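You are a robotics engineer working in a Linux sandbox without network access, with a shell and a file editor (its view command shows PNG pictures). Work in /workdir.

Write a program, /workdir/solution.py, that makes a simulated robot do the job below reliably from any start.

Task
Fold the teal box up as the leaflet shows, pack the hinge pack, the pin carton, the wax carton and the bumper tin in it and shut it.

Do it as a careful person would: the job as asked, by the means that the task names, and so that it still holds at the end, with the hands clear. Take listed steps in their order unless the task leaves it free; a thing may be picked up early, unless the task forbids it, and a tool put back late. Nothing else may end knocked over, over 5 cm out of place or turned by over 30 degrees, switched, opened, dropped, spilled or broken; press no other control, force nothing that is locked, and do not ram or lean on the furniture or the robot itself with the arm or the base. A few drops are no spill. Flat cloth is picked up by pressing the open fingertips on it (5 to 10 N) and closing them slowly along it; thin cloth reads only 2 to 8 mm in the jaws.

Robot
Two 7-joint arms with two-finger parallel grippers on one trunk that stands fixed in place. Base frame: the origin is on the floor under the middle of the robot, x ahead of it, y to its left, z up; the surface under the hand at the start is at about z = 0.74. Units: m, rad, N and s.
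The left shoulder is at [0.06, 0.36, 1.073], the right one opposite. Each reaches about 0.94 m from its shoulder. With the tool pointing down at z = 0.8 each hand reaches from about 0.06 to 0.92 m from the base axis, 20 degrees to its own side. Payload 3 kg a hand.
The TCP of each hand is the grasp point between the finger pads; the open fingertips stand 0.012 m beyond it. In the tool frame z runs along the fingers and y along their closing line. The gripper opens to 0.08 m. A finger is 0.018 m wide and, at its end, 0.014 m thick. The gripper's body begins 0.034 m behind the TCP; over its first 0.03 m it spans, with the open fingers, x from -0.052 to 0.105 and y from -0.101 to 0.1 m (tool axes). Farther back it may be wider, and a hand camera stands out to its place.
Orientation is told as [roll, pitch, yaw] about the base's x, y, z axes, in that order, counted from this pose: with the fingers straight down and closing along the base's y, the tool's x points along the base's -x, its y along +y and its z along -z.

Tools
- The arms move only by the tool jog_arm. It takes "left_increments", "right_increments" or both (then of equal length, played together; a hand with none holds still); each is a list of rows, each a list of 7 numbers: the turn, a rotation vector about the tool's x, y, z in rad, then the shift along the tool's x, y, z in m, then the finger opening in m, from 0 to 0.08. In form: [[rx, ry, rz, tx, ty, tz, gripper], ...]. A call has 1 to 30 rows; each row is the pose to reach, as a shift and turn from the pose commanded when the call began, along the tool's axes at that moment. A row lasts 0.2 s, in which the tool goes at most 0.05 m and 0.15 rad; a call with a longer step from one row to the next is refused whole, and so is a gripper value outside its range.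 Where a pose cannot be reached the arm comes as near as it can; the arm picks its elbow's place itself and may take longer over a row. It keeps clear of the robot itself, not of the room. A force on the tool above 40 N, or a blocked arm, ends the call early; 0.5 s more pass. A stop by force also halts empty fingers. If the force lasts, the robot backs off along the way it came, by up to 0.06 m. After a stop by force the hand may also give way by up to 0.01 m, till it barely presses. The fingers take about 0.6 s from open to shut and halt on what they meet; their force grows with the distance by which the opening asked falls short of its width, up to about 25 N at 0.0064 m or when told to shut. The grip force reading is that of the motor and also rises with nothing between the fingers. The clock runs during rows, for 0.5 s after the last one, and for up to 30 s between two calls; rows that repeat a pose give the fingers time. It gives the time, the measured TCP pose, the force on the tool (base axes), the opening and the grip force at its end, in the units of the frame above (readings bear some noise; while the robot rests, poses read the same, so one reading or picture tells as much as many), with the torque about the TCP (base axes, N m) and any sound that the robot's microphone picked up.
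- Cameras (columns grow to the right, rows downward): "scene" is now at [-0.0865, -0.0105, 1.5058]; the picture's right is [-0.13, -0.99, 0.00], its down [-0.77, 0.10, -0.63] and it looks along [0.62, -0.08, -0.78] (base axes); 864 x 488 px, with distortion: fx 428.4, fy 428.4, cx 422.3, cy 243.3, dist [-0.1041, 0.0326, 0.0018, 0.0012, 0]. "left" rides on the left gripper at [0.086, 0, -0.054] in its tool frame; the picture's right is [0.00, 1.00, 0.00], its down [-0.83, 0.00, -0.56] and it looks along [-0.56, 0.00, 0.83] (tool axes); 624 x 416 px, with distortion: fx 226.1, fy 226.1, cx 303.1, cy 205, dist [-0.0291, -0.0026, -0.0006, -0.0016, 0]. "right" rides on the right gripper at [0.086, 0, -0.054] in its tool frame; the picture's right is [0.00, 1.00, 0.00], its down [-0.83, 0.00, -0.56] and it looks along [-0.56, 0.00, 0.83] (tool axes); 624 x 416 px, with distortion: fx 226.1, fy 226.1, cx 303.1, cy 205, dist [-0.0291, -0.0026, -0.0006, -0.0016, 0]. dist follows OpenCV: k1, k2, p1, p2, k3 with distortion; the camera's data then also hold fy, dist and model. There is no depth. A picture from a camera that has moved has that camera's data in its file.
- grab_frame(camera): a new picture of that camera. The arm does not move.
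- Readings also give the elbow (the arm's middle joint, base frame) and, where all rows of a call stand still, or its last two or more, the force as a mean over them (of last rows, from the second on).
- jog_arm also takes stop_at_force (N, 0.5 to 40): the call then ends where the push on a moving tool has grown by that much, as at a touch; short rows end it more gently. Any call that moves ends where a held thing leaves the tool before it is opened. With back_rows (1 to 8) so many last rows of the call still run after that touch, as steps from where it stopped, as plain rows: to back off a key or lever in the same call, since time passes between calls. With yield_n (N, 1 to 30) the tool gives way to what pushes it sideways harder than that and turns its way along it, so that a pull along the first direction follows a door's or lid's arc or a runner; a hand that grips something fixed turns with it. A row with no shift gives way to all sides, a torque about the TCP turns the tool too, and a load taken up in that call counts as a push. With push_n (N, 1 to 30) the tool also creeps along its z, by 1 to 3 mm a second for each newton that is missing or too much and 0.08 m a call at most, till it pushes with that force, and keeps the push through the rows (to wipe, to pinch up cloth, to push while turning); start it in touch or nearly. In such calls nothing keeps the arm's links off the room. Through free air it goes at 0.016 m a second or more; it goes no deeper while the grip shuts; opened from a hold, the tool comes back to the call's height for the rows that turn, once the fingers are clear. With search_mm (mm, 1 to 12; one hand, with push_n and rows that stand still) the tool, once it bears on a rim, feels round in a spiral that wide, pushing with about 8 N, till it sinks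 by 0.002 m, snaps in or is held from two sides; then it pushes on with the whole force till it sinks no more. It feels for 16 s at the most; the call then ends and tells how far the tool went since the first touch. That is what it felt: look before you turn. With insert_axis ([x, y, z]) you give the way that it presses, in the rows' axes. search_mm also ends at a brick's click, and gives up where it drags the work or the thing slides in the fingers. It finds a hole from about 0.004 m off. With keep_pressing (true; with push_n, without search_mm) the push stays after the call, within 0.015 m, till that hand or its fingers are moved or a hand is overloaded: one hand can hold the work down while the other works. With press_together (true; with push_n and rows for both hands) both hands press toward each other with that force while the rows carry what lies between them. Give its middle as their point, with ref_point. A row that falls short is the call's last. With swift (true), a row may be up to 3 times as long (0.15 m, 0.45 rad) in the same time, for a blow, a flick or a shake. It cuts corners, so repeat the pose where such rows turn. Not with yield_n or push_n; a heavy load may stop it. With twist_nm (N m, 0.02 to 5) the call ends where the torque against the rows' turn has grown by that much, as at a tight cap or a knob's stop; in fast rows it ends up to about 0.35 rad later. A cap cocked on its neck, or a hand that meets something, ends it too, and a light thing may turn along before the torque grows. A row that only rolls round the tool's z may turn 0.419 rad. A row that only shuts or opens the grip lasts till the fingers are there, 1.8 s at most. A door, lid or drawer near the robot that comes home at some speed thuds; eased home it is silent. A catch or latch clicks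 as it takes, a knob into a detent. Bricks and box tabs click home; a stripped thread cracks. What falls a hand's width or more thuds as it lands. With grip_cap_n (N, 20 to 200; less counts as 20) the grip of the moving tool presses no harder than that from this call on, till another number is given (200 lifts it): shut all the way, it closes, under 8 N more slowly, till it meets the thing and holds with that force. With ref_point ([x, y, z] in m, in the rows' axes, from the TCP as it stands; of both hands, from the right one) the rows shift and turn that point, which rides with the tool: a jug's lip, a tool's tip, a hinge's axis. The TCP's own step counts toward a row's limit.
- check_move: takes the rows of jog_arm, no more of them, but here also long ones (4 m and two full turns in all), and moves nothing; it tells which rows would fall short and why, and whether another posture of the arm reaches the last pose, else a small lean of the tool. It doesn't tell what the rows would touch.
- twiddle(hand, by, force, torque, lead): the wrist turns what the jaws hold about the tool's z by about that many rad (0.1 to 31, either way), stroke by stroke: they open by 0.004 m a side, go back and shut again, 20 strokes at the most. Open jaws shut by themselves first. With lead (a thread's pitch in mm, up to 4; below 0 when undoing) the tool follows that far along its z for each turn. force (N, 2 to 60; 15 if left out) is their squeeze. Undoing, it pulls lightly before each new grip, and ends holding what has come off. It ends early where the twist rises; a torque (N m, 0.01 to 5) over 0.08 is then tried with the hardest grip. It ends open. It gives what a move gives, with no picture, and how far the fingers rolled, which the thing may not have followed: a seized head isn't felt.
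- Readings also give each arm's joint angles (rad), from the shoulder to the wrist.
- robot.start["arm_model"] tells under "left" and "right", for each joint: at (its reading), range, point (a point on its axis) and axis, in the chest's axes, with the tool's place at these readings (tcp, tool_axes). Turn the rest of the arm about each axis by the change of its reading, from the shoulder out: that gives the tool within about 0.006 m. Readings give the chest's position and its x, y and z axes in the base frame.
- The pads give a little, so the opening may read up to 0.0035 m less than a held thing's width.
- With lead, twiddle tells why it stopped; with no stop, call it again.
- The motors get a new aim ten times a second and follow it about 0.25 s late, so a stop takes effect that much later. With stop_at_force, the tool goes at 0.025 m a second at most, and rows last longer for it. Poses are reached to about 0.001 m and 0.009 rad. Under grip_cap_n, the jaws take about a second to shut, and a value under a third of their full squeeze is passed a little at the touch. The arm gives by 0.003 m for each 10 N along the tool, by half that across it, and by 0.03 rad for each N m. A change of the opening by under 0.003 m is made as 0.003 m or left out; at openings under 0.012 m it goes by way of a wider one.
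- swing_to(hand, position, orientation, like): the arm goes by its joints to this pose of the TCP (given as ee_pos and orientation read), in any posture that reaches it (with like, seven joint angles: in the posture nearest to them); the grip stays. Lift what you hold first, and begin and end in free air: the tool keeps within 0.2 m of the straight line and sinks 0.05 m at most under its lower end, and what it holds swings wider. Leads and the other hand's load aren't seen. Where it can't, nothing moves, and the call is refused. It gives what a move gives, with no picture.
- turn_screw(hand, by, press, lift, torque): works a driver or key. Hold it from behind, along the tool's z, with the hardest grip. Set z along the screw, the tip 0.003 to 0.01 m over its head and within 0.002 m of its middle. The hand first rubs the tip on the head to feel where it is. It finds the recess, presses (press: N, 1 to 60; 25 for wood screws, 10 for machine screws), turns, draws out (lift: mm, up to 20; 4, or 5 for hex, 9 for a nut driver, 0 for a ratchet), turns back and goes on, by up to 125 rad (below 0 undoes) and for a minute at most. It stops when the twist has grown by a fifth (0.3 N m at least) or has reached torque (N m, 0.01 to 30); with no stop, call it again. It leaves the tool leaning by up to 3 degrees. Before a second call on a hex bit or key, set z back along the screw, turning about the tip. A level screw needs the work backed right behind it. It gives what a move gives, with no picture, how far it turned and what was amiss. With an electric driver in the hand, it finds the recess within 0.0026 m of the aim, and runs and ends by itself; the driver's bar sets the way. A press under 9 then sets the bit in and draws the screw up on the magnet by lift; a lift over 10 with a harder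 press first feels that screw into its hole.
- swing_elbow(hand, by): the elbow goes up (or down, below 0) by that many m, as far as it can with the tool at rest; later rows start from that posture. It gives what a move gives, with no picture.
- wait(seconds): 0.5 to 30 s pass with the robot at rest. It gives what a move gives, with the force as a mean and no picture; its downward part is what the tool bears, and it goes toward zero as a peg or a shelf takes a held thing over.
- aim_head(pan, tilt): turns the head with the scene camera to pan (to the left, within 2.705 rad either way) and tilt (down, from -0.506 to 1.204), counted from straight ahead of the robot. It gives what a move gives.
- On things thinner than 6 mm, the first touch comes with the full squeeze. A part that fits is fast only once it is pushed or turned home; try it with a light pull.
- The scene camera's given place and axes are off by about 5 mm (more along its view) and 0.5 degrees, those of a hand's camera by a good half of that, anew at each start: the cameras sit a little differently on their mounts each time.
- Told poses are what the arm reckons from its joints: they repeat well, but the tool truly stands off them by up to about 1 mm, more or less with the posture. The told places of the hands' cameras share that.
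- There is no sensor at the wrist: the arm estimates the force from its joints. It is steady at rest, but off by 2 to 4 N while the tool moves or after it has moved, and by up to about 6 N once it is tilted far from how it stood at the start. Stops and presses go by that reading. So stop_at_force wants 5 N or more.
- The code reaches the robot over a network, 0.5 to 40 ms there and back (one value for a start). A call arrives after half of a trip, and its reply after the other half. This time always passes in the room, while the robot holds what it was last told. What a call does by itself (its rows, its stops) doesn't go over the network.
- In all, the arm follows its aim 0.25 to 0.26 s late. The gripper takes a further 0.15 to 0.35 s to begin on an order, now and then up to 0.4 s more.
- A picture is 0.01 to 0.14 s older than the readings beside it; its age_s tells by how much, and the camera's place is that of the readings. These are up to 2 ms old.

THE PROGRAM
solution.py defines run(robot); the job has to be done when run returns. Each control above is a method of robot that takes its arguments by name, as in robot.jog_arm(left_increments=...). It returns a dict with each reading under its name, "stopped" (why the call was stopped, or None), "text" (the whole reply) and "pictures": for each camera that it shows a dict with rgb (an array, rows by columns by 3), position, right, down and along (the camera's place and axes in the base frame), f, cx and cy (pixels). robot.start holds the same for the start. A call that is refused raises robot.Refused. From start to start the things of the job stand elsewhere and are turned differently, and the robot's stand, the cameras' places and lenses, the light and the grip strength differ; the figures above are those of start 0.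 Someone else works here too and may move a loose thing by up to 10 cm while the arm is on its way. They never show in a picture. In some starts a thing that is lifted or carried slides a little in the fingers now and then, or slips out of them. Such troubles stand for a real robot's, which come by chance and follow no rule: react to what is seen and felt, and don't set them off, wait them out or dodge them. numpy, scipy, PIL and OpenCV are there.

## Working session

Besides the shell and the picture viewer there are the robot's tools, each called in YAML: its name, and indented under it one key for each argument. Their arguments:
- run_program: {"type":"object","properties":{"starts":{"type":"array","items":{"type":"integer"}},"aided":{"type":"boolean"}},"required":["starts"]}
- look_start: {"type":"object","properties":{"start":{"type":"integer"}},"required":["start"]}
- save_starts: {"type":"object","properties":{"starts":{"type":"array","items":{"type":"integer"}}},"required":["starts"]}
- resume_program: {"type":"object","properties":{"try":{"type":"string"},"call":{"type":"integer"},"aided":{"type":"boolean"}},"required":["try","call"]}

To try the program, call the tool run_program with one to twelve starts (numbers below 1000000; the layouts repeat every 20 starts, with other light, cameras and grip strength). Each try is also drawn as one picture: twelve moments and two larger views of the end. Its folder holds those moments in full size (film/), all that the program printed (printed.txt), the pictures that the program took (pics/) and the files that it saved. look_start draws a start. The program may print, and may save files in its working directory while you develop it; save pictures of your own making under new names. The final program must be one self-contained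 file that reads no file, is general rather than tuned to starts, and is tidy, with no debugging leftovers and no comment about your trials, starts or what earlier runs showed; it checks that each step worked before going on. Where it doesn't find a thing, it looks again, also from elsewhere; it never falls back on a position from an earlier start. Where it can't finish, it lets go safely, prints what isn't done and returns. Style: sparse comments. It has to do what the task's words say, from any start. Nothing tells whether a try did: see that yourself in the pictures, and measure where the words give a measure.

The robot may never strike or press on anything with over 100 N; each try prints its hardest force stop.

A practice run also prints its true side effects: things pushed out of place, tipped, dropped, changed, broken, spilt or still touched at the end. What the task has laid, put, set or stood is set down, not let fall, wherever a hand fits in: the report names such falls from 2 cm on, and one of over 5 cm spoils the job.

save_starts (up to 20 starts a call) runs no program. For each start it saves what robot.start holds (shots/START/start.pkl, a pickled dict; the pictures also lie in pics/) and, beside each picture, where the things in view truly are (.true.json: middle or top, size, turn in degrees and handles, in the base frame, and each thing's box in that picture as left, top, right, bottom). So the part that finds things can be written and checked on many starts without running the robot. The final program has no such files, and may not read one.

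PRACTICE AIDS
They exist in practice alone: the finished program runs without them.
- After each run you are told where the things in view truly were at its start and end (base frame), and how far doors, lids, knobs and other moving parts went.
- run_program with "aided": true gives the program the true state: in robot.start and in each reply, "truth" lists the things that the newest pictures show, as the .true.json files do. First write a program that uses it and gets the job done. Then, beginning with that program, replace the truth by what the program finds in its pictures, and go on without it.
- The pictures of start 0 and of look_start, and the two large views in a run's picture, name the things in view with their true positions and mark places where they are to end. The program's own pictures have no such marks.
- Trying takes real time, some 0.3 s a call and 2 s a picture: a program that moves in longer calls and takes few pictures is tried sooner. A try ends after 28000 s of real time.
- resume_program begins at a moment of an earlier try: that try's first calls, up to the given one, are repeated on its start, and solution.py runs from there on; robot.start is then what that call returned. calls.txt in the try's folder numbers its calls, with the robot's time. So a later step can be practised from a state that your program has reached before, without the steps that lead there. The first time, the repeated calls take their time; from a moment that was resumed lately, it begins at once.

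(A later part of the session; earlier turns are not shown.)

```bash
cd /workdir && cat dev/p/a_geom.py dev/p/b_vis.py
```

```text
"""Fold the teal box, pack the four things in it and shut it.

Box frame: origin under the middle of the base panel, u across, v toward the lid, z up.
Lengths are in metres, angles in degrees.
"""
from contextlib import suppress
from dataclasses import dataclass
from functools import cache
from itertools import product

import cv2
import numpy as np
from scipy.spatial.transform import Rotation as Rot

D = np.pi / 180
TABLE = 0.74
HALF = 0.0015
UP = np.array([0.0, 0.0, 1.0])


class Retry(Exception):
    """A step went wrong, and another attempt may mend it."""


class GiveUp(Exception):
    """The job can't be finished."""


def turn(axis, angle):
    return Rot.from_rotvec(np.asarray(axis, float) * angle * D).as_matrix()


def rx(angle):
    return turn((1, 0, 0), angle)


def ry(angle):
    return turn((0, 1, 0), angle)


def rz(angle):
    return turn((0, 0, 1), angle)


def sin(angle):
    return np.sin(angle * D)


def cos(angle):
    return np.cos(angle * D)


def wrap(angle):
    return (angle + 180) % 360 - 180


def vec(*values):
    return np.array(values, float)


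def length(v):
    return float(np.linalg.norm(v))


# ---------------------------------------------------------------- the card

SIDE_U, BASE_V, EAR_V, WING_U = 0.0965, 0.0865, 0.0833, 0.0922
WALL, LID = 0.0491, 0.163
LID_V = BASE_V + WALL
FLAP_V = LID_V + LID


class Panel:
    """A convex piece of the flat blank, hinged on its parent."""

    def __init__(self, parent, hinge, outward, outline):
        self.parent = parent
        self.hinge = vec(*hinge, 0)
        self.axis = np.cross(vec(*outward, 0), UP)
        corners = np.array(outline, float)
        if cv2.contourArea(corners.astype(np.float32), True) < 0:
            corners = corners[::-1]
        self.corners = np.c_[corners, np.zeros(len(corners))]
        edges = np.roll(self.corners, -1, 0) - self.corners
        spans = np.linalg.norm(edges, axis=1)
        self.normals = np.cross(edges / spans[:, None], UP)
        self.limits = (self.normals * self.corners).sum(1)
        counts = np.ceil(spans / 0.006).astype(int)
        self.points = np.vstack([c + np.outer((np.arange(n) + 0.5) / n, e)
                                 for c, e, n in zip(self.corners, edges, counts)])
        self.outward = np.repeat(self.normals, counts, 0)

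    def holds(self, points, margin=0.0):
        return (points @ self.normals.T < self.limits + margin).all(1)


def blank():
    def band(v0, v1, w0, w1=None):
        w1 = w0 if w1 is None else w1
        return [(-w0, v0), (w0, v0), (w1, v1), (-w1, v1)]

    def across(parent, v0, v1, *widths):
        return Panel(parent, (0, v0), (0, np.sign(v0)), band(v0, v1, *widths))

    panels = {
        'base': Panel(None, (0, 0), (0, 0), band(-BASE_V, BASE_V, SIDE_U)),
        'front': across('base', -BASE_V, -LID_V, 0.098),
        'top': across('front', -LID_V, -0.1425, 0.0935),
        'inner': across('top', -0.1425, -0.1875, 0.0935, 0.091),
        'back': across('base', BASE_V, LID_V, 0.098),
        'lid': across('back', LID_V, FLAP_V, WING_U),
        'flap': across('lid', FLAP_V, 0.339, 0.0875, 0.0755),
    }
    wing = [(0, 0.1425), (0.008, 0.1445), (0.016, 0.1495), (0.024, 0.1575), (0.033, 0.171),
            (0.041, 0.187), (0.041, 0.275), (0, 0.292)]
    for s in (-1, 1):
        panels['side', s] = Panel('base', (s * SIDE_U, 0), (s, 0),
                                  [(s * u, v) for u, v in ((SIDE_U, -EAR_V), (0.1455, -EAR_V),
                                                           (0.1455, EAR_V), (SIDE_U, EAR_V))])
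        for e, end in ((-1, 0.1414), (1, 0.1392)):
            ear = [(0.0995, EAR_V), (0.0995, end), (0.1335, end), (0.1435, end - 0.018), (0.1435, EAR_V)]
            panels['ear', s, e] = Panel(('side', s), (0, e * EAR_V), (0, e), [(s * u, e * v) for u, v in ear])
        panels['wing', s] = Panel('lid', (s * WING_U, 0), (s, 0), [(s * (WING_U + d), v) for d, v in wing])
    inner = panels['inner']
    plain = (inner.points[:, 1] > -0.187) | (abs(abs(inner.points[:, 0]) - 0.054) > 0.02)
    inner.points, inner.outward = inner.points[plain], inner.outward[plain]
    for name, panel in panels.items():
        beyond = panel.points + 0.0005 * panel.outward
        joined = [p for key, p in panels.items() if key == panel.parent or p.parent == name]
        panel.creased = np.any([p.holds(beyond) for p in joined], 0)
    return panels


PANELS = blank()
HINGES = [name for name in PANELS if name != 'base']


class Box:
    """Where the base panel is and how far each other panel is folded."""

    def __init__(self, origin, axes, fold=None):
        self.origin = np.array(origin, float)
        self.axes = axes
        self.fold = {name: 0.0 for name in HINGES} | (fold or {})

    @classmethod
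    def lying(cls, x, y, yaw, fold=None):
        return cls((x, y, TABLE), rz(yaw), fold)

    @property
    def yaw(self):
        return np.arctan2(self.axes[1, 0], self.axes[0, 0]) / D

    def folded(self, fold):
        return Box(self.origin, self.axes, self.fold | fold)

    def world(self, p):
        return self.origin + np.asarray(p, float) @ self.axes.T

    def local(self, p):
        return (np.asarray(p, float) - self.origin) @ self.axes

    def frames(self):
        frames = {'base': (self.axes, self.world(HALF * UP))}
        for name in HINGES:
            panel = PANELS[name]
            R, t = frames[panel.parent]
            bent = R @ turn(panel.axis, self.fold[name])
            frames[name] = (bent, t + (R - bent) @ panel.hinge)
        return frames

    def outlines(self):
        return [PANELS[name].corners @ R.T + t for name, (R, t) in self.frames().items()]


# ---------------------------------------------------------------- seeing

class View:
    """A picture with its camera; fix corrects the camera's mount (shift and turn in its own axes)."""

    def __init__(self, camera, picture, fix=np.zeros(6)):
        self.camera, self.picture = camera, picture
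        self.rgb = cv2.GaussianBlur(np.asarray(picture['rgb'], np.float32), (0, 0), 0.7)
        r, g, b = np.moveaxis(self.rgb + 4, -1, 0)
        self.green = np.log(g / r)
        self.blue = np.log(b / g)
        self.contrast = g - r
        self.teal = ((self.green > 0.28) & (abs(self.blue + 0.05) < 0.27)).astype(np.float32)
        self.mount(fix)
        a, b = (from_above(self, c)[75:190, 90:230] for c in (self.green, self.blue))
        brown = (abs(a + 0.2) < 0.22) & (abs(b + 0.4) < 0.2)
        wood = (np.median(a[brown]), np.median(b[brown])) if brown.sum() > 300 else (-0.21, -0.36)
        a, b = self.green - wood[0], self.blue - wood[1]
        self.hue, self.chroma = np.arctan2(b, a) / D % 360, np.hypot(a, b)

    def mount(self, fix):
        told = np.array([self.picture[k] for k in ('right', 'down', 'along')], float).T
        self.eye = np.array(self.picture['position'], float) + told @ fix[:3]
        self.axes = told @ Rot.from_rotvec(fix[3:]).as_matrix()

    def project(self, points):
        c = self.picture
        x, y, z = np.moveaxis((points - self.eye) @ self.axes, -1, 0)
        ahead = z > 0.01
        x, y = x / np.maximum(z, 0.01), y / np.maximum(z, 0.01)
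        k1, k2, p1, p2, k3 = c.get('dist', np.zeros(5))
        r2 = x * x + y * y
        k = 1 + r2 * (k1 + r2 * (k2 + r2 * k3))
        col = (x * k + 2 * p1 * x * y + p2 * (r2 + 2 * x * x)) * c['f'] + c['cx']
        row = (y * k + p1 * (r2 + 2 * y * y) + 2 * p2 * x * y) * c.get('fy', c['f']) + c['cy']
        return np.where((ahead & (r2 < 3.5))[..., None], np.stack([col, row], -1), -1e3)

    def on_plane(self, pixel, z):
        c = self.picture
        lens = np.array([[c['f'], 0, c['cx']], [0, c.get('fy', c['f']), c['cy']], [0, 0, 1]])
        x, y = cv2.undistortPoints(vec(*pixel).reshape(1, 1, 2), lens, vec(*c.get('dist', np.zeros(5))))[0, 0]
        ray = self.axes @ (x, y, 1)
        return self.eye + ray * (z - self.eye[2]) / min(ray[2], -1e-3)

    def shows(self, pixels, margin=3):
        return ((pixels > margin) & (pixels < vec(*self.teal.shape[::-1]) - 1 - margin)).all(-1)

    @staticmethod
    def sample(image, pixels):
        return cv2.remap(image, pixels.astype(np.float32), None, cv2.INTER_LINEAR)


def ray_hits(frames, eye, rays):
    """How far along each ray it first meets the card."""
    nearest = np.full(len(rays), np.inf)
    for name, (R, t) in frames.items():
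        start, way = (eye - t) @ R, rays @ R
        k = -start[2] / np.where(abs(way[:, 2]) < 1e-9, 1e-9, way[:, 2])
        inside = PANELS[name].holds(start + k[:, None] * way, 0.0005) & (k > 0)
        nearest[inside] = np.minimum(nearest, k)[inside]
    return nearest


def card_edges(view, frames, reach):
    """Match the card's outline and its brown cut edges with the picture, within reach pixels.

    Gives the matched points, their panels, their misfit in pixels, its gradient in space,
    and how many points should be in view.
    """
    parts = []
    for index, (name, (R, t)) in enumerate(frames.items()):
        panel = PANELS[name]
        face = R[:, 2] * HALF * np.sign((view.eye - t) @ R[:, 2])
        parts.append(np.hstack([panel.points @ R.T + t, panel.outward @ R.T,
                                np.tile(np.r_[face, index], (len(panel.points), 1)), panel.creased[:, None]]))
    parts = np.vstack(parts)
    parts = parts[view.shows(view.project(parts[:, :3]))]
    mid, outward, face = parts[:, :3], parts[:, 3:6], parts[:, 6:9]
    owner, creased = parts[:, 9].astype(int), parts[:, 10] > 0
    ray = mid - view.eye
    distance = np.linalg.norm(ray, axis=1)
    pixel = (distance / view.picture['f'])[:, None]
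    aside = np.cross(np.cross(face, outward), ray)
    aside *= (np.sign((aside * outward).sum(1)) / np.linalg.norm(aside, axis=1).clip(1e-12))[:, None]
    hits = [ray_hits(frames, view.eye, ray + k * aside) for k in (0, 0.003 + 2 * pixel, -0.002 - 2 * pixel)]
    seen = (hits[0] > 1 - 0.005 / distance) & np.isfinite(hits[2])
    rim = seen & np.isinf(hits[1])
    strip = -2 * (face * aside).sum(1) / pixel[:, 0]
    line = seen & ~rim & ~creased & (hits[1] > 1 + 0.012 / distance) & (strip > 1)
    use = rim | line
    if use.sum() < 3:
        return mid[:0], owner[:0], distance[:0], mid[:0], 0
    points = (mid + rim[:, None] * np.where(creased[:, None], HALF * aside, face))[use]
    at = view.project(points)
    slopes = np.stack([view.project(points + e) - at for e in np.eye(3) * 1e-4], -1) / 1e-4
    along = np.einsum('nij,nj->ni', slopes, np.cross(face, outward)[use])
    normal = along[:, ::-1] * (1, -1) / np.linalg.norm(along, axis=1, keepdims=True).clip(1e-12)
    normal *= np.sign(np.einsum('ni,nij,nj->n', normal, slopes, aside[use]))[:, None]

    pad = 7
    steps = np.arange(-reach - pad, reach + pad + 1)
    path = at[:, None] + steps[:, None] * normal[:, None]
    contrast, teal = view.sample(view.contrast, path), view.sample(view.teal, path)
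    level = view.sample(view.rgb[..., 1].copy(), path) + 20
    inside = view.shows(path, 0)
    rows, cols = np.arange(len(at))[:, None], np.arange(pad, len(steps) - pad)
    wide = np.where(line, np.clip(np.round(strip / 2 + 1.5), 2, pad), 3)[use].astype(int)[:, None]
    before, after = cols - wide, cols + wide
    step = (contrast[:, cols - 1] - contrast[:, cols + 1]) / level[rows, before]
    step *= (teal[rows, before] > 0.5) & (teal[rows, after] < 0.5)
    dip = (np.minimum(contrast[rows, before], contrast[rows, after]) - contrast[:, cols]) / level[:, cols]
    dip *= (teal[rows, before] > 0.5) & (teal[rows, after] > 0.5)
    response = np.where(rim[use, None], step, dip) * inside[rows, before] * inside[rows, after]
    inner = response[:, 1:-1]
    peak = (inner > 0.09) & (inner >= response[:, :-2]) & (inner >= response[:, 2:])
    best = np.argmax(peak * np.minimum(inner, 0.25) / (1 + (steps[cols][1:-1] / reach * 2) ** 2), 1)
    a, b, c = (response[rows[:, 0], best + k] for k in range(3))
    misfit = best + 1 - reach + 0.5 * (a - c) / np.minimum(a - 2 * b + c, -1e-6)
    found = peak.any(1)
    gradient = np.einsum('ni,nij->nj', normal, slopes)
    return points[found], owner[use][found], misfit[found], gradient[found], int(use.sum())


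def carried_by():
    names = list(PANELS)
    table = np.zeros((len(names), len(HINGES)))
    for i, name in enumerate(names):
        while name != 'base':
            table[i, HINGES.index(name)] = 1
            name = PANELS[name].parent
    return table


CARRIED_BY = carried_by()
MOUNT_PLAY = {'scene': np.r_[0.005, 0.005, 0.008, [0.5 * D] * 3],
              'left': np.r_[[0.003] * 3, [0.3 * D] * 3], 'right': np.r_[[0.003] * 3, [0.3 * D] * 3]}


def fit_box(views, guess, loose=None, shift=0.01, aloft=False, fixes=None, reaches=(16, 16, 10, 10, 6, 4, 3, 3)):
    """Fit the card to the views. loose gives the play of fold angles; fixes are refined if given.

    The result carries the share of its edges that were found, and the doubt of each angle.
    """
    cameras = list(fixes or ())
    lift = shift if aloft else 1e-6
    play = np.r_[shift, shift, lift, 5 * lift, 5 * lift, 5 * shift,
                 [(loose or {}).get(name, 1e-3) * D for name in HINGES],
                 [p for c in cameras for p in MOUNT_PLAY[c]]]
    x = np.zeros(len(play))
    first = 6 + len(HINGES)
    for i, c in enumerate(cameras):
        x[first + 6 * i:first + 6 * i + 6] = fixes[c]

    def apply():
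        for i, c in enumerate(cameras):
            fixes[c] = x[first + 6 * i:first + 6 * i + 6].copy()
            for view in views:
                if view.camera == c:
                    view.mount(fixes[c])
        return Box(guess.origin + x[:3], Rot.from_rotvec(x[3:6]).as_matrix() @ guess.axes,
                   {name: guess.fold[name] + a / D for name, a in zip(HINGES, x[6:first])})

    for reach in reaches:
        box = apply()
        frames = box.frames()
        axes = np.array([frames[n][0] @ PANELS[n].axis for n in HINGES])
        pivots = np.array([frames[n][0] @ PANELS[n].hinge + frames[n][1] for n in HINGES])
        rows, misfits, expected = [], [], 0
        for view in views:
            points, owner, misfit, g, count = card_edges(view, frames, reach)
            J = np.zeros((len(points), len(x)))
            J[:, :3], J[:, 3:6] = g, np.cross(points - box.origin, g)
            J[:, 6:first] = (np.cross(points[:, None] - pivots, g[:, None]) * axes).sum(2) * CARRIED_BY[owner]
            if view.camera in cameras:
                k = first + 6 * cameras.index(view.camera)
                J[:, k:k + 6] = -np.hstack([g @ view.axes, np.cross(points - view.eye, g) @ view.axes])
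            rows.append(J)
            misfits.append(misfit)
            expected += count
        J, misfit = np.vstack(rows), np.concatenate(misfits)
        step = np.zeros(len(x))
        for scale in np.geomspace(reach / 2, max(0.6, reach / 8), 4):
            weight = 1 / (1 + ((misfit - J @ step) / scale) ** 2) ** 2 / max(1.5, scale) ** 2
            normal = J.T @ (J * weight[:, None]) + np.diag(play ** -2.0)
            step = np.linalg.solve(normal, J.T @ (weight * misfit) - x / play ** 2)
        x += step
    box = apply()
    box.found = float((abs(misfit - J @ step) < 1.3).sum() / max(expected, 30))
    box.doubt = dict(zip(HINGES, np.sqrt(np.diag(np.linalg.inv(normal)))[6:first] / D))
    return box


CELL = 0.004
CORNER = vec(0.1, -0.7)
GRID = np.stack(np.meshgrid(np.arange(230), np.arange(300), indexing='ij'), -1) * CELL + CORNER


def from_above(view, image, z=TABLE):
    """The picture laid on the table's plane; rows run along x, columns along y."""
    return view.sample(image, view.project(np.dstack([GRID, np.full(GRID.shape[:2], z)])))


def paint(image, points, value):
    cells = (np.asarray(points)[:, :2] - CORNER)[:, ::-1] / CELL
    cv2.fillConvexPoly(image, cv2.convexHull(np.round(cells * 16).astype(np.int32)), value, shift=4)
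    return image


def shadow(eye, points):
    return eye + (points - eye) * ((TABLE - eye[2]) / np.minimum(points[:, 2:] - eye[2], -0.01))


def search_box(view, fold):
    """Coarse place of the box on the table, from its silhouette at every yaw."""
    teal = from_above(view, view.teal)
    count, _, stats, middles = cv2.connectedComponentsWithStats((teal > 0.5).astype(np.uint8))
    if count < 2:
        return None
    middle = CORNER + middles[1 + np.argmax(stats[1:, cv2.CC_STAT_AREA]), ::-1] * CELL
    best = (-np.inf, None)
    for yaw in range(-180, 180, 5):
        centre = np.vstack(Box.lying(0, 0, yaw, fold).outlines()).mean(0)[:2]
        box = Box.lying(*(middle - centre), yaw, fold)
        shape = np.zeros(teal.shape, np.float32)
        for outline in box.outlines():
            paint(shape, shadow(view.eye, outline), 1)
        scores = cv2.matchTemplate(np.pad(teal - 0.4, 20), shape, cv2.TM_CCORR)
        _, score, _, (col, row) = cv2.minMaxLoc(scores)
        if score > best[0]:
            best = (score, Box.lying(*(box.origin[:2] + (vec(row, col) - 20) * CELL), yaw, fold))
    return best[1]


def disc(cells):
    return cv2.getStructuringElement(cv2.MORPH_ELLIPSE, (2 * cells + 1,) * 2)


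def grow(mask, cells):
    return cv2.distanceTransform((mask == 0).astype(np.uint8), cv2.DIST_L2, 5) <= cells


class Thing:
    """One of the things to pack. Its hue is the direction from the wood's colour in the chroma plane."""

    def __init__(self, name, size, hues, vivid, slot, round_=False):
        self.name, self.size, self.hues, self.vivid, self.slot = name, vec(*size), hues, vivid, slot
        self.round = round_
        if round_:
            ring = [(cos(a), sin(a)) for a in range(0, 360, 15)]
        else:
            ring = [(-1, -1), (1, -1), (1, 1), (-1, 1)]
        self.shape = np.array([(x / 2, y / 2, z) for x, y in ring for z in (0, 1)]) * self.size

    def corners(self, place, floor=TABLE):
        return self.shape @ rz(place[2]).T + (place[0], place[1], floor)

    def colour(self, view):
        return view.chroma * ((view.hue > self.hues[0]) & (view.hue < self.hues[1]))

    def find(self, view, wanted, floor=TABLE):
        """Best (x, y, yaw) among the places that wanted() accepts, and how well it fits (1 is perfect)."""
        count, _, stats, middles = cv2.connectedComponentsWithStats((self.colour(view) > self.vivid).astype(np.uint8))
        best = (None, 0.0)
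        for index in 1 + np.argsort(-stats[1:, cv2.CC_STAT_AREA]):
            seed = view.on_plane(middles[index], floor + self.size[2] / 2)
            tried = best[0] is not None and length(seed[:2] - best[0][:2]) < self.size[0] / 2
            area = stats[index, cv2.CC_STAT_AREA] * (length(seed - view.eye) / view.picture['f']) ** 2
            if stats[index, cv2.CC_STAT_AREA] >= 4 and 2e-5 < area < 0.008 and wanted(seed) and not tried:
                place, score = self.match(view, seed, floor)
                score = (score + 0.5) / 1.5 * min(1, area / 1.5e-4) ** 0.5
                if score > best[1]:
                    best = (place, score)
        return best

    def match(self, view, seed, floor):
        radius = int(1.25 * self.size[0] * view.picture['f'] / ((seed - view.eye) @ view.axes[:, 2])) + 10
        corner = np.round(view.project(seed)).astype(int) - radius
        window = corner + np.stack(np.meshgrid(*[np.arange(2 * radius)] * 2), -1)
        light, chroma, teal = (view.sample(c, window) for c in (view.rgb[..., 2].copy(), view.chroma, view.teal))
        own = view.sample(self.colour(view), window)
        ground = (light > 0) & ((chroma < 0.15) | (teal > 0.5))
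        bright = np.clip((light / np.median(light[ground] if ground.any() else light + 1) - 1.2) / 0.3, 0, 1)
        evidence = np.where(chroma < 0.5, np.maximum(np.clip((chroma - 0.2) / 0.08, -1, 0.3), 2 * bright - 1), -1)
        evidence = np.where(teal > 0.5, -1, evidence)
        evidence = np.maximum(evidence, np.clip((own - self.vivid + 0.25) / 0.1, -1, 1.5)) * (light > 0)
        evidence = cv2.GaussianBlur(evidence.astype(np.float32), (0, 0), 1.0)

        def slide(place):
            outline = view.project(self.corners(place, floor)) - corner
            start = np.floor(outline.min(0)) - 1
            width, height = np.minimum(np.ceil(outline.max(0) - start) + 2, 2 * radius - 3).astype(int)
            fine = np.zeros((4 * height, 4 * width), np.float32)
            cv2.fillConvexPoly(fine, cv2.convexHull(np.round((outline - start) * 64 + 24).astype(np.int32)), 1, shift=4)
            shape = cv2.resize(fine, (width, height), interpolation=cv2.INTER_AREA)
            scores = cv2.matchTemplate(evidence, shape, cv2.TM_CCORR) / max(shape.sum(), 1)
            rows, cols = np.indices(scores.shape)
            scores[view.sample(shape, radius - np.dstack([cols, rows])) == 0] = -2
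            row, col = np.unravel_index(np.argmax(scores), scores.shape)
            top = np.maximum(scores - scores.max() + 0.05, 0) * (np.hypot(rows - row, cols - col) < 4)
            shift = vec((top * cols).sum(), (top * rows).sum()) / top.sum() - start
            middle = vec(*place[:2], seed[2])
            return vec(*view.on_plane(view.project(middle) + shift, middle[2])[:2], place[2]), float(scores.max())

        place = vec(*seed[:2], 0)
        for turns in ([0], [0]) if self.round else (range(0, 180, 15), range(-15, 16, 5), range(-4, 5, 2)):
            place, score = max((slide(place + (0, 0, a)) for a in turns), key=lambda found: found[1])
        return place, score


THINGS = [
    Thing('hinge pack', (0.072, 0.046, 0.021), (33, 70), 0.8, (0.034, 0.036)),
    Thing('bumper tin', (0.044, 0.044, 0.020), (140, 206), 0.5, (-0.034, -0.043), round_=True),
    Thing('pin carton', (0.056, 0.038, 0.020), (251, 300), 0.45, (0.036, -0.037)),
    Thing('wax carton', (0.078, 0.028, 0.018), (210, 249), 0.45, (-0.038, 0.029)),
]


def bare_wood(view):
    """For each cell of the grid, whether the picture shows wood there."""
    return from_above(view, (cv2.medianBlur(view.chroma, 3) < 0.15).astype(np.float32)) > 0.5


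def table_edges(view, box):
    """x of the table's near edge and y of its right edge."""
    shade = np.log(from_above(view, view.rgb.sum(2)) + 10)
    warmth = -from_above(view, view.blue)
    known = from_above(view, 1 - view.teal) > 0.99
    known = cv2.erode(known.astype(np.uint8), np.ones((5, 5))) > 0
    x, y = GRID[:, 0, 0], GRID[0, :, 1]

    def strongest(rise, valid, along, low, high):
        profile = np.array([np.median(r[v]) if v.sum() > 8 else 0 for r, v in zip(rise, valid)])
        profile = profile * ((along > low) & (along < high))
        k = int(np.flatnonzero(profile >= 0.5 * profile.max())[-1])
        k += int(np.argmax(profile[k - 3:k + 1])) - 3
        around = np.maximum(profile[k - 2:k + 3], 0)
        return float(around @ along[k - 2:k + 3] / around.sum()) if profile[k] > 0.03 else None

    rise = np.gradient(0.5 * shade + warmth, axis=1)
    rows = (x > box.origin[0] - 0.05) & (x < box.origin[0] + 0.4)
    right = strongest(rise[rows].T, known[rows].T, y, box.origin[1] - 0.45, box.origin[1])
    if right is None:
        return None, None
    cols = (y > right + 0.02) & (y < right + 0.55)
    rise = np.gradient(shade, axis=0) * np.roll(~grow(~bare_wood(view), 2), -5, 0)
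    near = strongest(rise[:, cols], known[:, cols], x, 0.12, box.origin[0])
    return near, right


def cells(points):
    index = np.round((np.asarray(points)[..., :2] - CORNER) / CELL).astype(int)
    return tuple(np.moveaxis(np.clip(index, 0, np.array(GRID.shape[:2]) - 1), -1, 0))


def blank_map():
    return np.zeros(GRID.shape[:2], np.float32)


def box_heights(box):
    heights = blank_map()
    for name, (R, t) in box.frames().items():
        rim = PANELS[name].points
        inner = rim.mean(0) + np.linspace(0, 1, 24)[:, None, None] * (rim - rim.mean(0))
        points = inner.reshape(-1, 3) @ R.T + t
        np.maximum.at(heights, cells(points), points[:, 2] + HALF - TABLE)
    return cv2.morphologyEx(heights, cv2.MORPH_CLOSE, np.ones((3, 3)))


class Bench:
    """The table's edges and the heights of all that stands on it and is not part of the job."""

    def __init__(self, view, box):
        self.near, self.right = table_edges(view, box)
        if self.near is None:
            raise Retry("the table's edges are not seen")
        self.eye = view.eye
        self.off = (GRID[..., 0] < self.near) | (GRID[..., 1] < self.right)
        wood, light = bare_wood(view) & ~self.off, from_above(view, view.rgb[..., 0].copy())
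        self.other = ~grow(self.off, 3) & (~wood | (light < 0.5 * np.median(light[wood & (GRID[..., 1] < 0.2)])))
        self.strike(box.outlines())
        x = max(0.455, self.near + 0.115)
        strip = self.other[abs(GRID[:, 0, 0] - x) < 0.1].mean(0) > 0.3
        self.left = min([*GRID[0, strip & (GRID[0, :, 1] > self.right + 0.4), 1], self.right + 0.65])
        # The blank is folded with its front strip over the table's edge, the tray where both hands reach it.
        self.fold_place = Box.lying(max(x, np.interp(self.right, (-0.43, -0.34), (0.478, 0.455))), self.right + 0.13, 0)
        self.tray_place = Box.lying(x, max(self.right + 0.13, min(-0.21, self.left - 0.43)), 0)

    def strike(self, shapes):
        """Take parts of the job off the map."""
        ours = blank_map()
        for points in shapes:
            paint(ours, shadow(self.eye, points), 1)
        other = cv2.morphologyEx((self.other & ~grow(ours, 4)).astype(np.uint8), cv2.MORPH_OPEN, disc(2))
        depth = cv2.distanceTransform(other, cv2.DIST_L2, 5) * CELL
        self.other = other > 0
        self.heights = other * np.clip(1.5 * (depth - CELL), 0.043, 0.27)
        self.free = ~grow(self.off, 6) & ~grow(other, 3)

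    def holds(self, point, margin=0.0):
        return self.near + margin < point[0] < 1.0 and self.right + margin < point[1] < self.left + 0.08
```

```bash
cd /workdir && cat dev/p/c_arms.py; cat dev/dbg.py
```

```text
# ---------------------------------------------------------------- moving

HANDS = ('left', 'right')
DOWN = np.diag([-1.0, 1.0, -1.0])
TIP = 0.012
FINGER = 0.014
GRIP_Z = 0.008
SHOULDER_Z = 1.073
SHOULDER = {'left': vec(0.06, 0.36), 'right': vec(0.06, -0.36)}
PARK = {'left': vec(0.42, 0.3, 1.12), 'right': vec(0.42, -0.52, 1.08)}
STRAIGHT = np.eye(3)
LEVEL = rx(90)
# The fingers close along u, and the camera points away from the other hand.
ACROSS = {'left': rz(-90), 'right': rz(90)}


def pose_at(box, point, lean, grip=None, side=0.0):
    """Tool pose that puts the fingertips' middle, or the spot side along the closing line, on a point of the box."""
    R = box.axes @ lean @ DOWN
    return box.world(point) - R @ (0, side, TIP), R, grip


def fingers(opening):
    return [(None, None, opening)]


def azimuth(hand, place):
    dx, dy = place[:2] - SHOULDER[hand]
    return np.arctan2(dy, dx) / D


def reaches(hand, place, yaw=0, lean=0):
    way = rz(yaw) @ ry(lean) @ -UP
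    flange = vec(*(place[:2] - SHOULDER[hand]), TABLE + GRIP_Z - SHOULDER_Z) - 0.219 * way
    along = flange @ way
    return length(flange[:2]) > 0.28 and np.hypot(along, length(flange - along * way) - 0.088) < 0.703


def wrist_yaw(hand, place, yaw):
    """The yaw, unwrapped into the wrist's range at this place, or None."""
    middle = azimuth(hand, place) + (-45 if hand == 'left' else 45)
    return middle + wrap(yaw - middle) if abs(wrap(yaw - middle)) < 152 else None


@cache
def underside(opening, lean):
    """Points of the hand's underside, from the middle of the fingertips, at yaw 0."""
    def patch(x0, x1, y0, y1, height):
        xs, ys = (np.linspace(a, b, int((b - a) / 0.006) + 2) for a, b in ((x0, x1), (y0, y1)))
        return [(x, s * y, height) for x in xs for y in ys for s in (-1, 1)]

    outer = opening / 2 + FINGER
    points = (patch(-0.009, 0.009, opening / 2, outer, 0) + patch(-0.012, 0.012, outer, outer + 0.008, 0.02)
              + patch(-0.014, 0.014, outer, outer + 0.024, 0.03) + patch(-0.05, 0.05, 0, 0.101, 0.046)
              + patch(-0.11, -0.05, 0, 0.045, 0.046) + patch(-0.125, 0.07, 0, 0.065, 0.11))
    return np.array(points) @ ry(lean).T


def room(heights, points, place, height, yaw):
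    """Least gap between these points of the hand and what stands below them."""
    flat = points[:, :2] @ rz(yaw)[:2, :2].T + place[:2]
    return float((height + points[:, 2] - heights[cells(flat)]).min())


def hand_points(position, axes, opening):
    return position + (underside(round(opening, 2), 0) @ DOWN + (0, 0, TIP)) @ axes.T


def angle_between(a, b):
    return Rot.from_matrix(a.T @ b).magnitude()


def between(start, goal, count):
    """Even steps from one row of poses to another."""
    def pose(t, old, new):
        spin = Rot.from_matrix(old[1].T @ new[1]).as_rotvec()
        return old[0] + t * (new[0] - old[0]), old[1] @ Rot.from_rotvec(t * spin).as_matrix(), new[2]

    return [{hand: pose(t, start[hand], goal[hand]) for hand in goal}
            for t in np.linspace(0, 1, max(1, int(np.ceil(count - 1e-6))) + 1)[1:]]


@dataclass(order=True)
class Grasp:
    """A way to hold a thing from above. A lean raises the camera's side; clear ways cost under 3."""
    cost: float
    hand: str
    yaw: float
    lean: float
    opening: float

    def pose(self, place, height, yaw=None, grip=None):
        axes = rz(self.yaw if yaw is None else yaw) @ ry(self.lean) @ DOWN
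        return vec(place[0], place[1], TABLE + height) - TIP * axes[:, 2], axes, grip


class Arms:
    """Moves the hands through absolute poses: (position, tool axes, opening), None for unchanged."""

    def __init__(self, robot):
        self.robot, self.reply = robot, robot.start
        self.aim = {hand: self.pose(hand) for hand in HANDS}
        self.grip = {hand: self.width(hand) for hand in HANDS}
        self.parked = set()
        self.laden = None
        self.clicks = 0
        self.table_corner = vec(0.2, -0.6)

    def pose(self, hand):
        turned = Rot.from_euler('xyz', self.reply[hand + '_orientation']).as_matrix()
        return vec(*self.reply[hand + '_ee_pos']), turned @ DOWN

    def width(self, hand):
        return float(self.reply[hand + '_grip_width'])

    def note(self, reply):
        self.reply = reply
        self.clicks += sum(line.count('click') for line in reply['text'].split('\n') if line.startswith('heard'))

    def wait(self, seconds):
        self.note(self.robot.wait(seconds=seconds))

    def rows(self, paths, step, hold):
        """Cut the paths into rows that sink slowly near the table and never go into it."""
        rows = [{hand: (*self.aim[hand], self.grip[hand]) for hand in paths}]
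        for i in range(max(map(len, paths.values()))):
            start = rows[-1]
            goal = {hand: [old if new is None else new for old, new in zip(start[hand], path[min(i, len(path) - 1)])]
                    for hand, path in paths.items()}
            count = max(max(length(goal[hand][0] - start[hand][0]) / step,
                            angle_between(start[hand][1], goal[hand][1]) / (0.13 if step > 0.008 else 0.06))
                        for hand in paths)
            for row in between(start, goal, count):
                sinking = [0]
                for hand in paths:
                    before, after = hand_points(*rows[-1][hand]), hand_points(*row[hand])
                    sunk = before[:, 2].min() - after[:, 2].min()
                    if after[:, 2].min() < TABLE + 0.05:
                        sinking.append(sunk / 0.01)
                    if sunk > 0 and (after[(after[:, :2] > self.table_corner).all(1), 2] < TABLE - 0.008).any():
                        raise Retry(f'the {hand} hand would meet the table')
                rows += between(rows[-1], row, max(sinking))
        return rows[1:] + rows[-1:] * hold

    def move(self, paths, step=0.04, hold=0, **options):
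        """Gives False if stop_at_force ended the move; raises Retry if anything else did."""
        rows = self.rows(paths, step, hold)
        self.parked -= set(paths)
        for _ in range(len(rows)):
            batch, rows = rows[:30], rows[30:]
            for hand in paths:
                p0, R0 = self.aim[hand]
                options[hand + '_increments'] = [
                    [*Rot.from_matrix(R0.T @ R).as_rotvec().tolist(), *((p - p0) @ R0).tolist(),
                     float(np.clip(grip, 0, 0.08))] for p, R, grip in (row[hand] for row in batch)]
            self.note(self.robot.jog_arm(**options))
            stopped = self.reply['stopped']
            miss = [max(length(row[h][0] - self.pose(h)[0]) + 0.1 * angle_between(row[h][1], self.pose(h)[1])
                        for h in paths) for row in batch]
            short = miss[-1] > (0.008 if 'out of reach' in self.reply['text'] else 0.02)
            reached = int(np.argmin(miss)) if stopped else len(batch) - 1
            for hand in paths:
                self.aim[hand] = self.pose(hand) if stopped or short else batch[-1][hand][:2]
                self.grip[hand] = batch[reached][hand][2]
            if stopped and 'left the' in stopped and f'{self.laden} hand' not in stopped:
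                rest = batch[min(reached + 1, len(batch) - 1):] + rows
                rows = self.rows({hand: [row[hand] for row in rest] for hand in paths}, 0.04, 0)
            elif stopped and 'stop_at_force' in options and 'left the' not in stopped:
                return False
            elif stopped or short:
                raise Retry(stopped or 'a hand fell short of its pose')
            if not rows:
                break
        return True

    def clamp(self, hand, thickness, play, cap=200):
        self.move({hand: fingers(0)}, hold=3 if cap == 200 else 6, grip_cap_n=cap)
        self.check_grip(hand, thickness, play)

    def check_grip(self, hand, thickness, play):
        if abs(self.width(hand) - thickness) > play:
            raise Retry(f'the {hand} jaws read {self.width(hand):.4f} m instead of {thickness:.4f} m')

    def swing(self, hand, position, yaw, grip=None):
        """To an upright pose in free air, with the elbow up and the forearm untwisted."""
        side = -1 if hand == 'left' else 1
        heading = azimuth(hand, position)
        far = length(position[:2] - SHOULDER[hand])
        bend = [float(np.interp(far, (0.36, 0.55, 0.7), q)) for q in ((-0.45, 0.05, 0.55), (2.4, 1.95, 1.2), (1.2, 1.15, 1.4))]
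        like = [side * heading * D, bend[0], 0.0, bend[1], 0.0, bend[2], side * (heading - yaw) * D]
        self.note(self.robot.swing_to(hand=hand, position=position.tolist(), orientation=[0.0, 0.0, float(wrap(yaw) * D)],
                                      like=[float(q) for q in like]))
        self.parked.discard(hand)
        stopped = self.reply['stopped']
        self.aim[hand] = self.pose(hand) if stopped else (position, rz(yaw) @ DOWN)
        if stopped:
            raise Retry(stopped)
        if grip is not None and abs(grip - self.grip[hand]) > 0.001:
            self.move({hand: fingers(grip)}, hold=1)

    def rise(self, hand, z):
        position = self.aim[hand][0]
        if position[2] < z - 0.02:
            outward = position[:2] - SHOULDER[hand]
            first = vec(*position[:2], max(position[2], min(z, TABLE + 0.22)))
            self.move({hand: [(first, None, None),
                              (vec(*(SHOULDER[hand] + outward * min(1, 0.68 / length(outward))), z), None, None)]})

    def park(self, *hands):
        for hand in hands:
            if hand not in self.parked:
                self.rise(hand, PARK[hand][2])
                self.swing(hand, PARK[hand], 0, 0.08)
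                self.parked.add(hand)

    def hover(self, hand, pose, yaw):
        """To a pose in free air; from afar by way of an upright one above it."""
        position, axes = self.aim[hand]
        if length(pose[0][:2] - position[:2]) > 0.06 or angle_between(axes, pose[1]) > 1.7:
            outward = pose[0][:2] - SHOULDER[hand]
            self.rise(hand, 1.06)
            self.swing(hand, vec(*(SHOULDER[hand] + outward * min(1, 0.68 / length(outward))), 1.07), yaw)
        self.move({hand: [pose]})


# ================================================================ debug only
import builtins, pickle, zlib, base64, time, traceback
np.set_printoptions(precision=4, suppress=True, linewidth=220)
_log = open('log.txt', 'w')
def log(*a): builtins.print(*a, file=_log, flush=True)
def print(*a):
    builtins.print(*a); log('!!', *a)
SIDE = {-1: 'left', 1: 'right'}
TN = {'front': 'front wall', 'top': 'wall top', 'inner': 'inner wall', 'back': 'back wall', 'lid': 'lid', 'flap': 'lid flap'}
for _s in (-1, 1):
    TN['side', _s] = SIDE[_s] + ' side'; TN['wing', _s] = SIDE[_s] + ' lid wing'
    TN['ear', _s, -1] = SIDE[_s] + ' front ear'; TN['ear', _s, 1] = SIDE[_s] + ' back ear'
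def short(n): return n if isinstance(n, str) else n[0][0] + ''.join('+' if k > 0 else '-' for k in n[1:])

class Spy:
    def __init__(s, robot):
        s.r, s.start, s.Refused, s.n, s.T, s.clock = robot, robot.start, robot.Refused, CALL0, {}, robot.start['clock']
    when = 0
    snapping = False
    def __getattr__(s, name):
        def call(**k):
            s.n += 1
            try:
                r = getattr(s.r, name)(**k)
            except s.Refused as e:
                log(f'#{s.n} REFUSED', name, str(e)[:300], {a: b for a, b in k.items() if 'incre' not in a}); raise
            s.clock = r.get('clock', s.clock)
            if name == 'grab_frame' and r.get('truth') is not None:
                if s.clock > s.when + 1: s.T = {n: t for n, t in s.T.items() if 'now' not in t}
                s.when = s.clock
                s.T.update({t['name']: t for t in r['truth']}); s.fresh = {t['name'] for t in r['truth']}
            extra = [l for l in r['text'].split('\n') if l and not l.startswith(('stopped', 'stops so far', 'clock', 'left_', 'right_', 'chest', 'head', 'left joints', 'right joints'))]
            if name in ('jog_arm', 'swing_to'):
                hs = [h for h in HANDS if h + '_increments' in k or k.get('hand') == h]
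                o = f'#{s.n} t={s.clock:.0f} {name[:3]}'
                for h in hs:
                    o += f" {h[0].upper()} p={np.round(r[h + '_ee_pos'], 3)} F={np.round(r[h + '_force'])} g={r[h + '_grip_width']:.4f}/{r[h + '_finger_force']:.0f} q={np.round(r[h + '_joint angles'], 1)}"
                if name == 'swing_to':
                    d = abs(np.array(k['like']) - r[k['hand'] + '_joint angles']).max()
                    if d > 0.6: o += f" LIKE {np.round(k['like'], 1)}"
                log(o, 'STOP ' + r['stopped'][:110] if r['stopped'] else '', [e[:170] for e in extra] or '')
                if SNAP and s.snapping and name == 'jog_arm':
                    T = {t['name']: t for t in s.r.grab_frame(camera='scene').get('truth') or []}; s.n += 1
                    log('     true', T.get('teal box', {}).get('centre'), T.get('teal box', {}).get('tilt'), *[f"{short(n)}={T['teal box ' + TN[n]]['now']:.0f}" for n in s.snapping if 'teal box ' + TN[n] in T])
            return r
        return call

def tell(job, tag, box=None):
    box = box or job.box
    T = job.robot.T
    o = f'== {tag} #{job.robot.n} est {np.round(box.origin, 4)} yaw {box.yaw:.1f} found {getattr(box, "found", 0):.2f}'
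    if 'teal box' in T:
        t = T['teal box']
        o += f" err {np.round((box.world(HALF * UP) - t['centre']) * 1000)} dyaw {wrap(box.yaw - t['yaw']):.1f} tilt {t['tilt']}"
    for n in HINGES:
        t = T.get('teal box ' + TN[n], {}).get('now')
        if (abs(box.fold[n]) > 3 or t and abs(t) > 3) and not (n in TRAY and box.fold['front'] > 80 and tag != 'x' and (t is None or abs(box.fold[n] - t) < 4)):
            o += f' {short(n)}={box.fold[n]:.0f}' + (f'/{t:.0f}' if t is not None else '')
    log(o)

def spy_on(name, before=None, after=None):
    old = getattr(Job, name)
    def new(self, *a, **k):
        if before: before(self, *a, **k)
        r = old(self, *a, **k)
        if after: after(self, r, *a, **k)
        return r
    setattr(Job, name, new)

_fit = fit_box
LAST = []
def fit_box(*a, **k):
    b = _fit(*a, **k); LAST[:] = [b]; return b
_find = Thing.find
def find(self, view, wanted, floor=TABLE):
    p, sc = _find(self, view, wanted, floor)
    t = JOB[0].robot.T.get(self.name)
    if p is not None or view.camera == 'scene':
        log(f'   see {self.name} {view.camera} {p} {sc:.2f}', f"true {t['centre']} {t['yaw']} {t['tilt']}" if t else '')
    return p, sc
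Thing.find = find
JOB = []
def dump(job, step):
    names = lambda ts: [t.name for t in ts]
    st = dict(box=job.box and (job.box.origin, job.box.axes, job.box.fold), fixes=job.fixes, held=job.held, calibrated=job.calibrated,
              places={t.name: p for t, p in job.places.items()}, packed=names(job.packed), sighted=names(job.sighted),
              bench=job.bench and {k: (v.origin if isinstance(v, Box) else v) for k, v in vars(job.bench).items()},
              arms={k: v for k, v in vars(job.arms).items() if k not in ('robot', 'reply')}, step=step, call=job.robot.n)
    open(f'state_{job.robot.n:04d}_{step}.txt', 'w').write(base64.b64encode(zlib.compress(pickle.dumps(st))).decode())
    log(f'######## {step} at call {job.robot.n} t={job.robot.clock:.0f} cpu {time.process_time():.0f}')
STEPS = ['survey', 'fold_sides', 'fold_ears', 'roll_front', 'fold_lid', 'raise_back', 'pack', 'shut']
for _n in STEPS:
    spy_on(_n, before=lambda j, n=_n: dump(j, n))
spy_on('locate', after=lambda j, r, *a, **k: tell(j, 'locate'))
spy_on('survey', after=lambda j, r: (tell(j, 'survey'), log('bench', j.bench.near, j.bench.right, j.bench.left)))
spy_on('calibrate', after=lambda j, r: (tell(j, 'calibrate'), log({c: np.round(f * 1000, 1) for c, f in j.fixes.items()})))
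spy_on('check_hold', after=lambda j, r: (tell(j, 'hold', LAST[0]), log('   held', j.held[0], 'pitch', np.arcsin(LAST[0].axes[2, 1]) / D)))
for _n in ('nudge', 'settle_tray', 'fold_aloft', 'crease_side', 'fold_ear', 'crease_wing', 'press', 'slide_blank', 'let_go'):
    spy_on(_n, before=lambda j, *a, n=_n, **k: log('--', n, a[:2]))
for _n, _w in {'tuck_flap': ('back', 'lid', 'flap'), 'prop_lid': ('back', 'lid', 'flap'), 'roll_front': ('front', 'top', 'inner', ('side', -1), ('side', 1), ('ear', -1, -1), ('ear', 1, -1))}.items(): spy_on(_n, before=lambda j, *a, w=_w: setattr(j.robot, 'snapping', w), after=lambda j, *a: setattr(j.robot, 'snapping', False))
spy_on('take', before=lambda j, t, w: log('-- take', t.name, w.hand, f'c={w.cost:.1f} yaw={w.yaw:.0f} lean={w.lean} op={w.opening:.3f}', j.places[t]))
spy_on('put', before=lambda j, t, w, *a: log('-- put', t.name, w.hand, f'yaw={w.yaw:.0f}', *a))

def run(robot):
    job = Job(Spy(robot)); JOB[:] = [job]
    steps = job.steps()
    if STATE:
        st = pickle.loads(zlib.decompress(base64.b64decode(STATE)))
        by = {t.name: t for t in THINGS}
        job.box = st['box'] and Box(*st['box']); job.fixes, job.held, job.calibrated = st['fixes'], st['held'], st['calibrated']
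        job.places = {by[n]: p for n, p in st['places'].items()}
        job.packed, job.sighted = {by[n] for n in st['packed']}, {by[n] for n in st['sighted']}
        job.bench = Bench.__new__(Bench); vars(job.bench).update({k: (Box(v, np.eye(3)) if k.endswith('_place') else v) for k, v in st['bench'].items()})
        job.arms.table_corner = vec(job.bench.near, job.bench.right)
        vars(job.arms).update(st['arms'])
        steps = steps[STEPS.index(st['step']):]
    if UNTIL:
        steps = [s for s in steps if job.steps().index(s) <= STEPS.index(UNTIL)]
    if TRIES:
        steps = [(a, b, min(c, TRIES)) for a, b, c in steps]
    try:
        job.perform(steps)
    except Exception:
        print(traceback.format_exc())
    log('end t', job.robot.clock, 'cpu', time.process_time())
```

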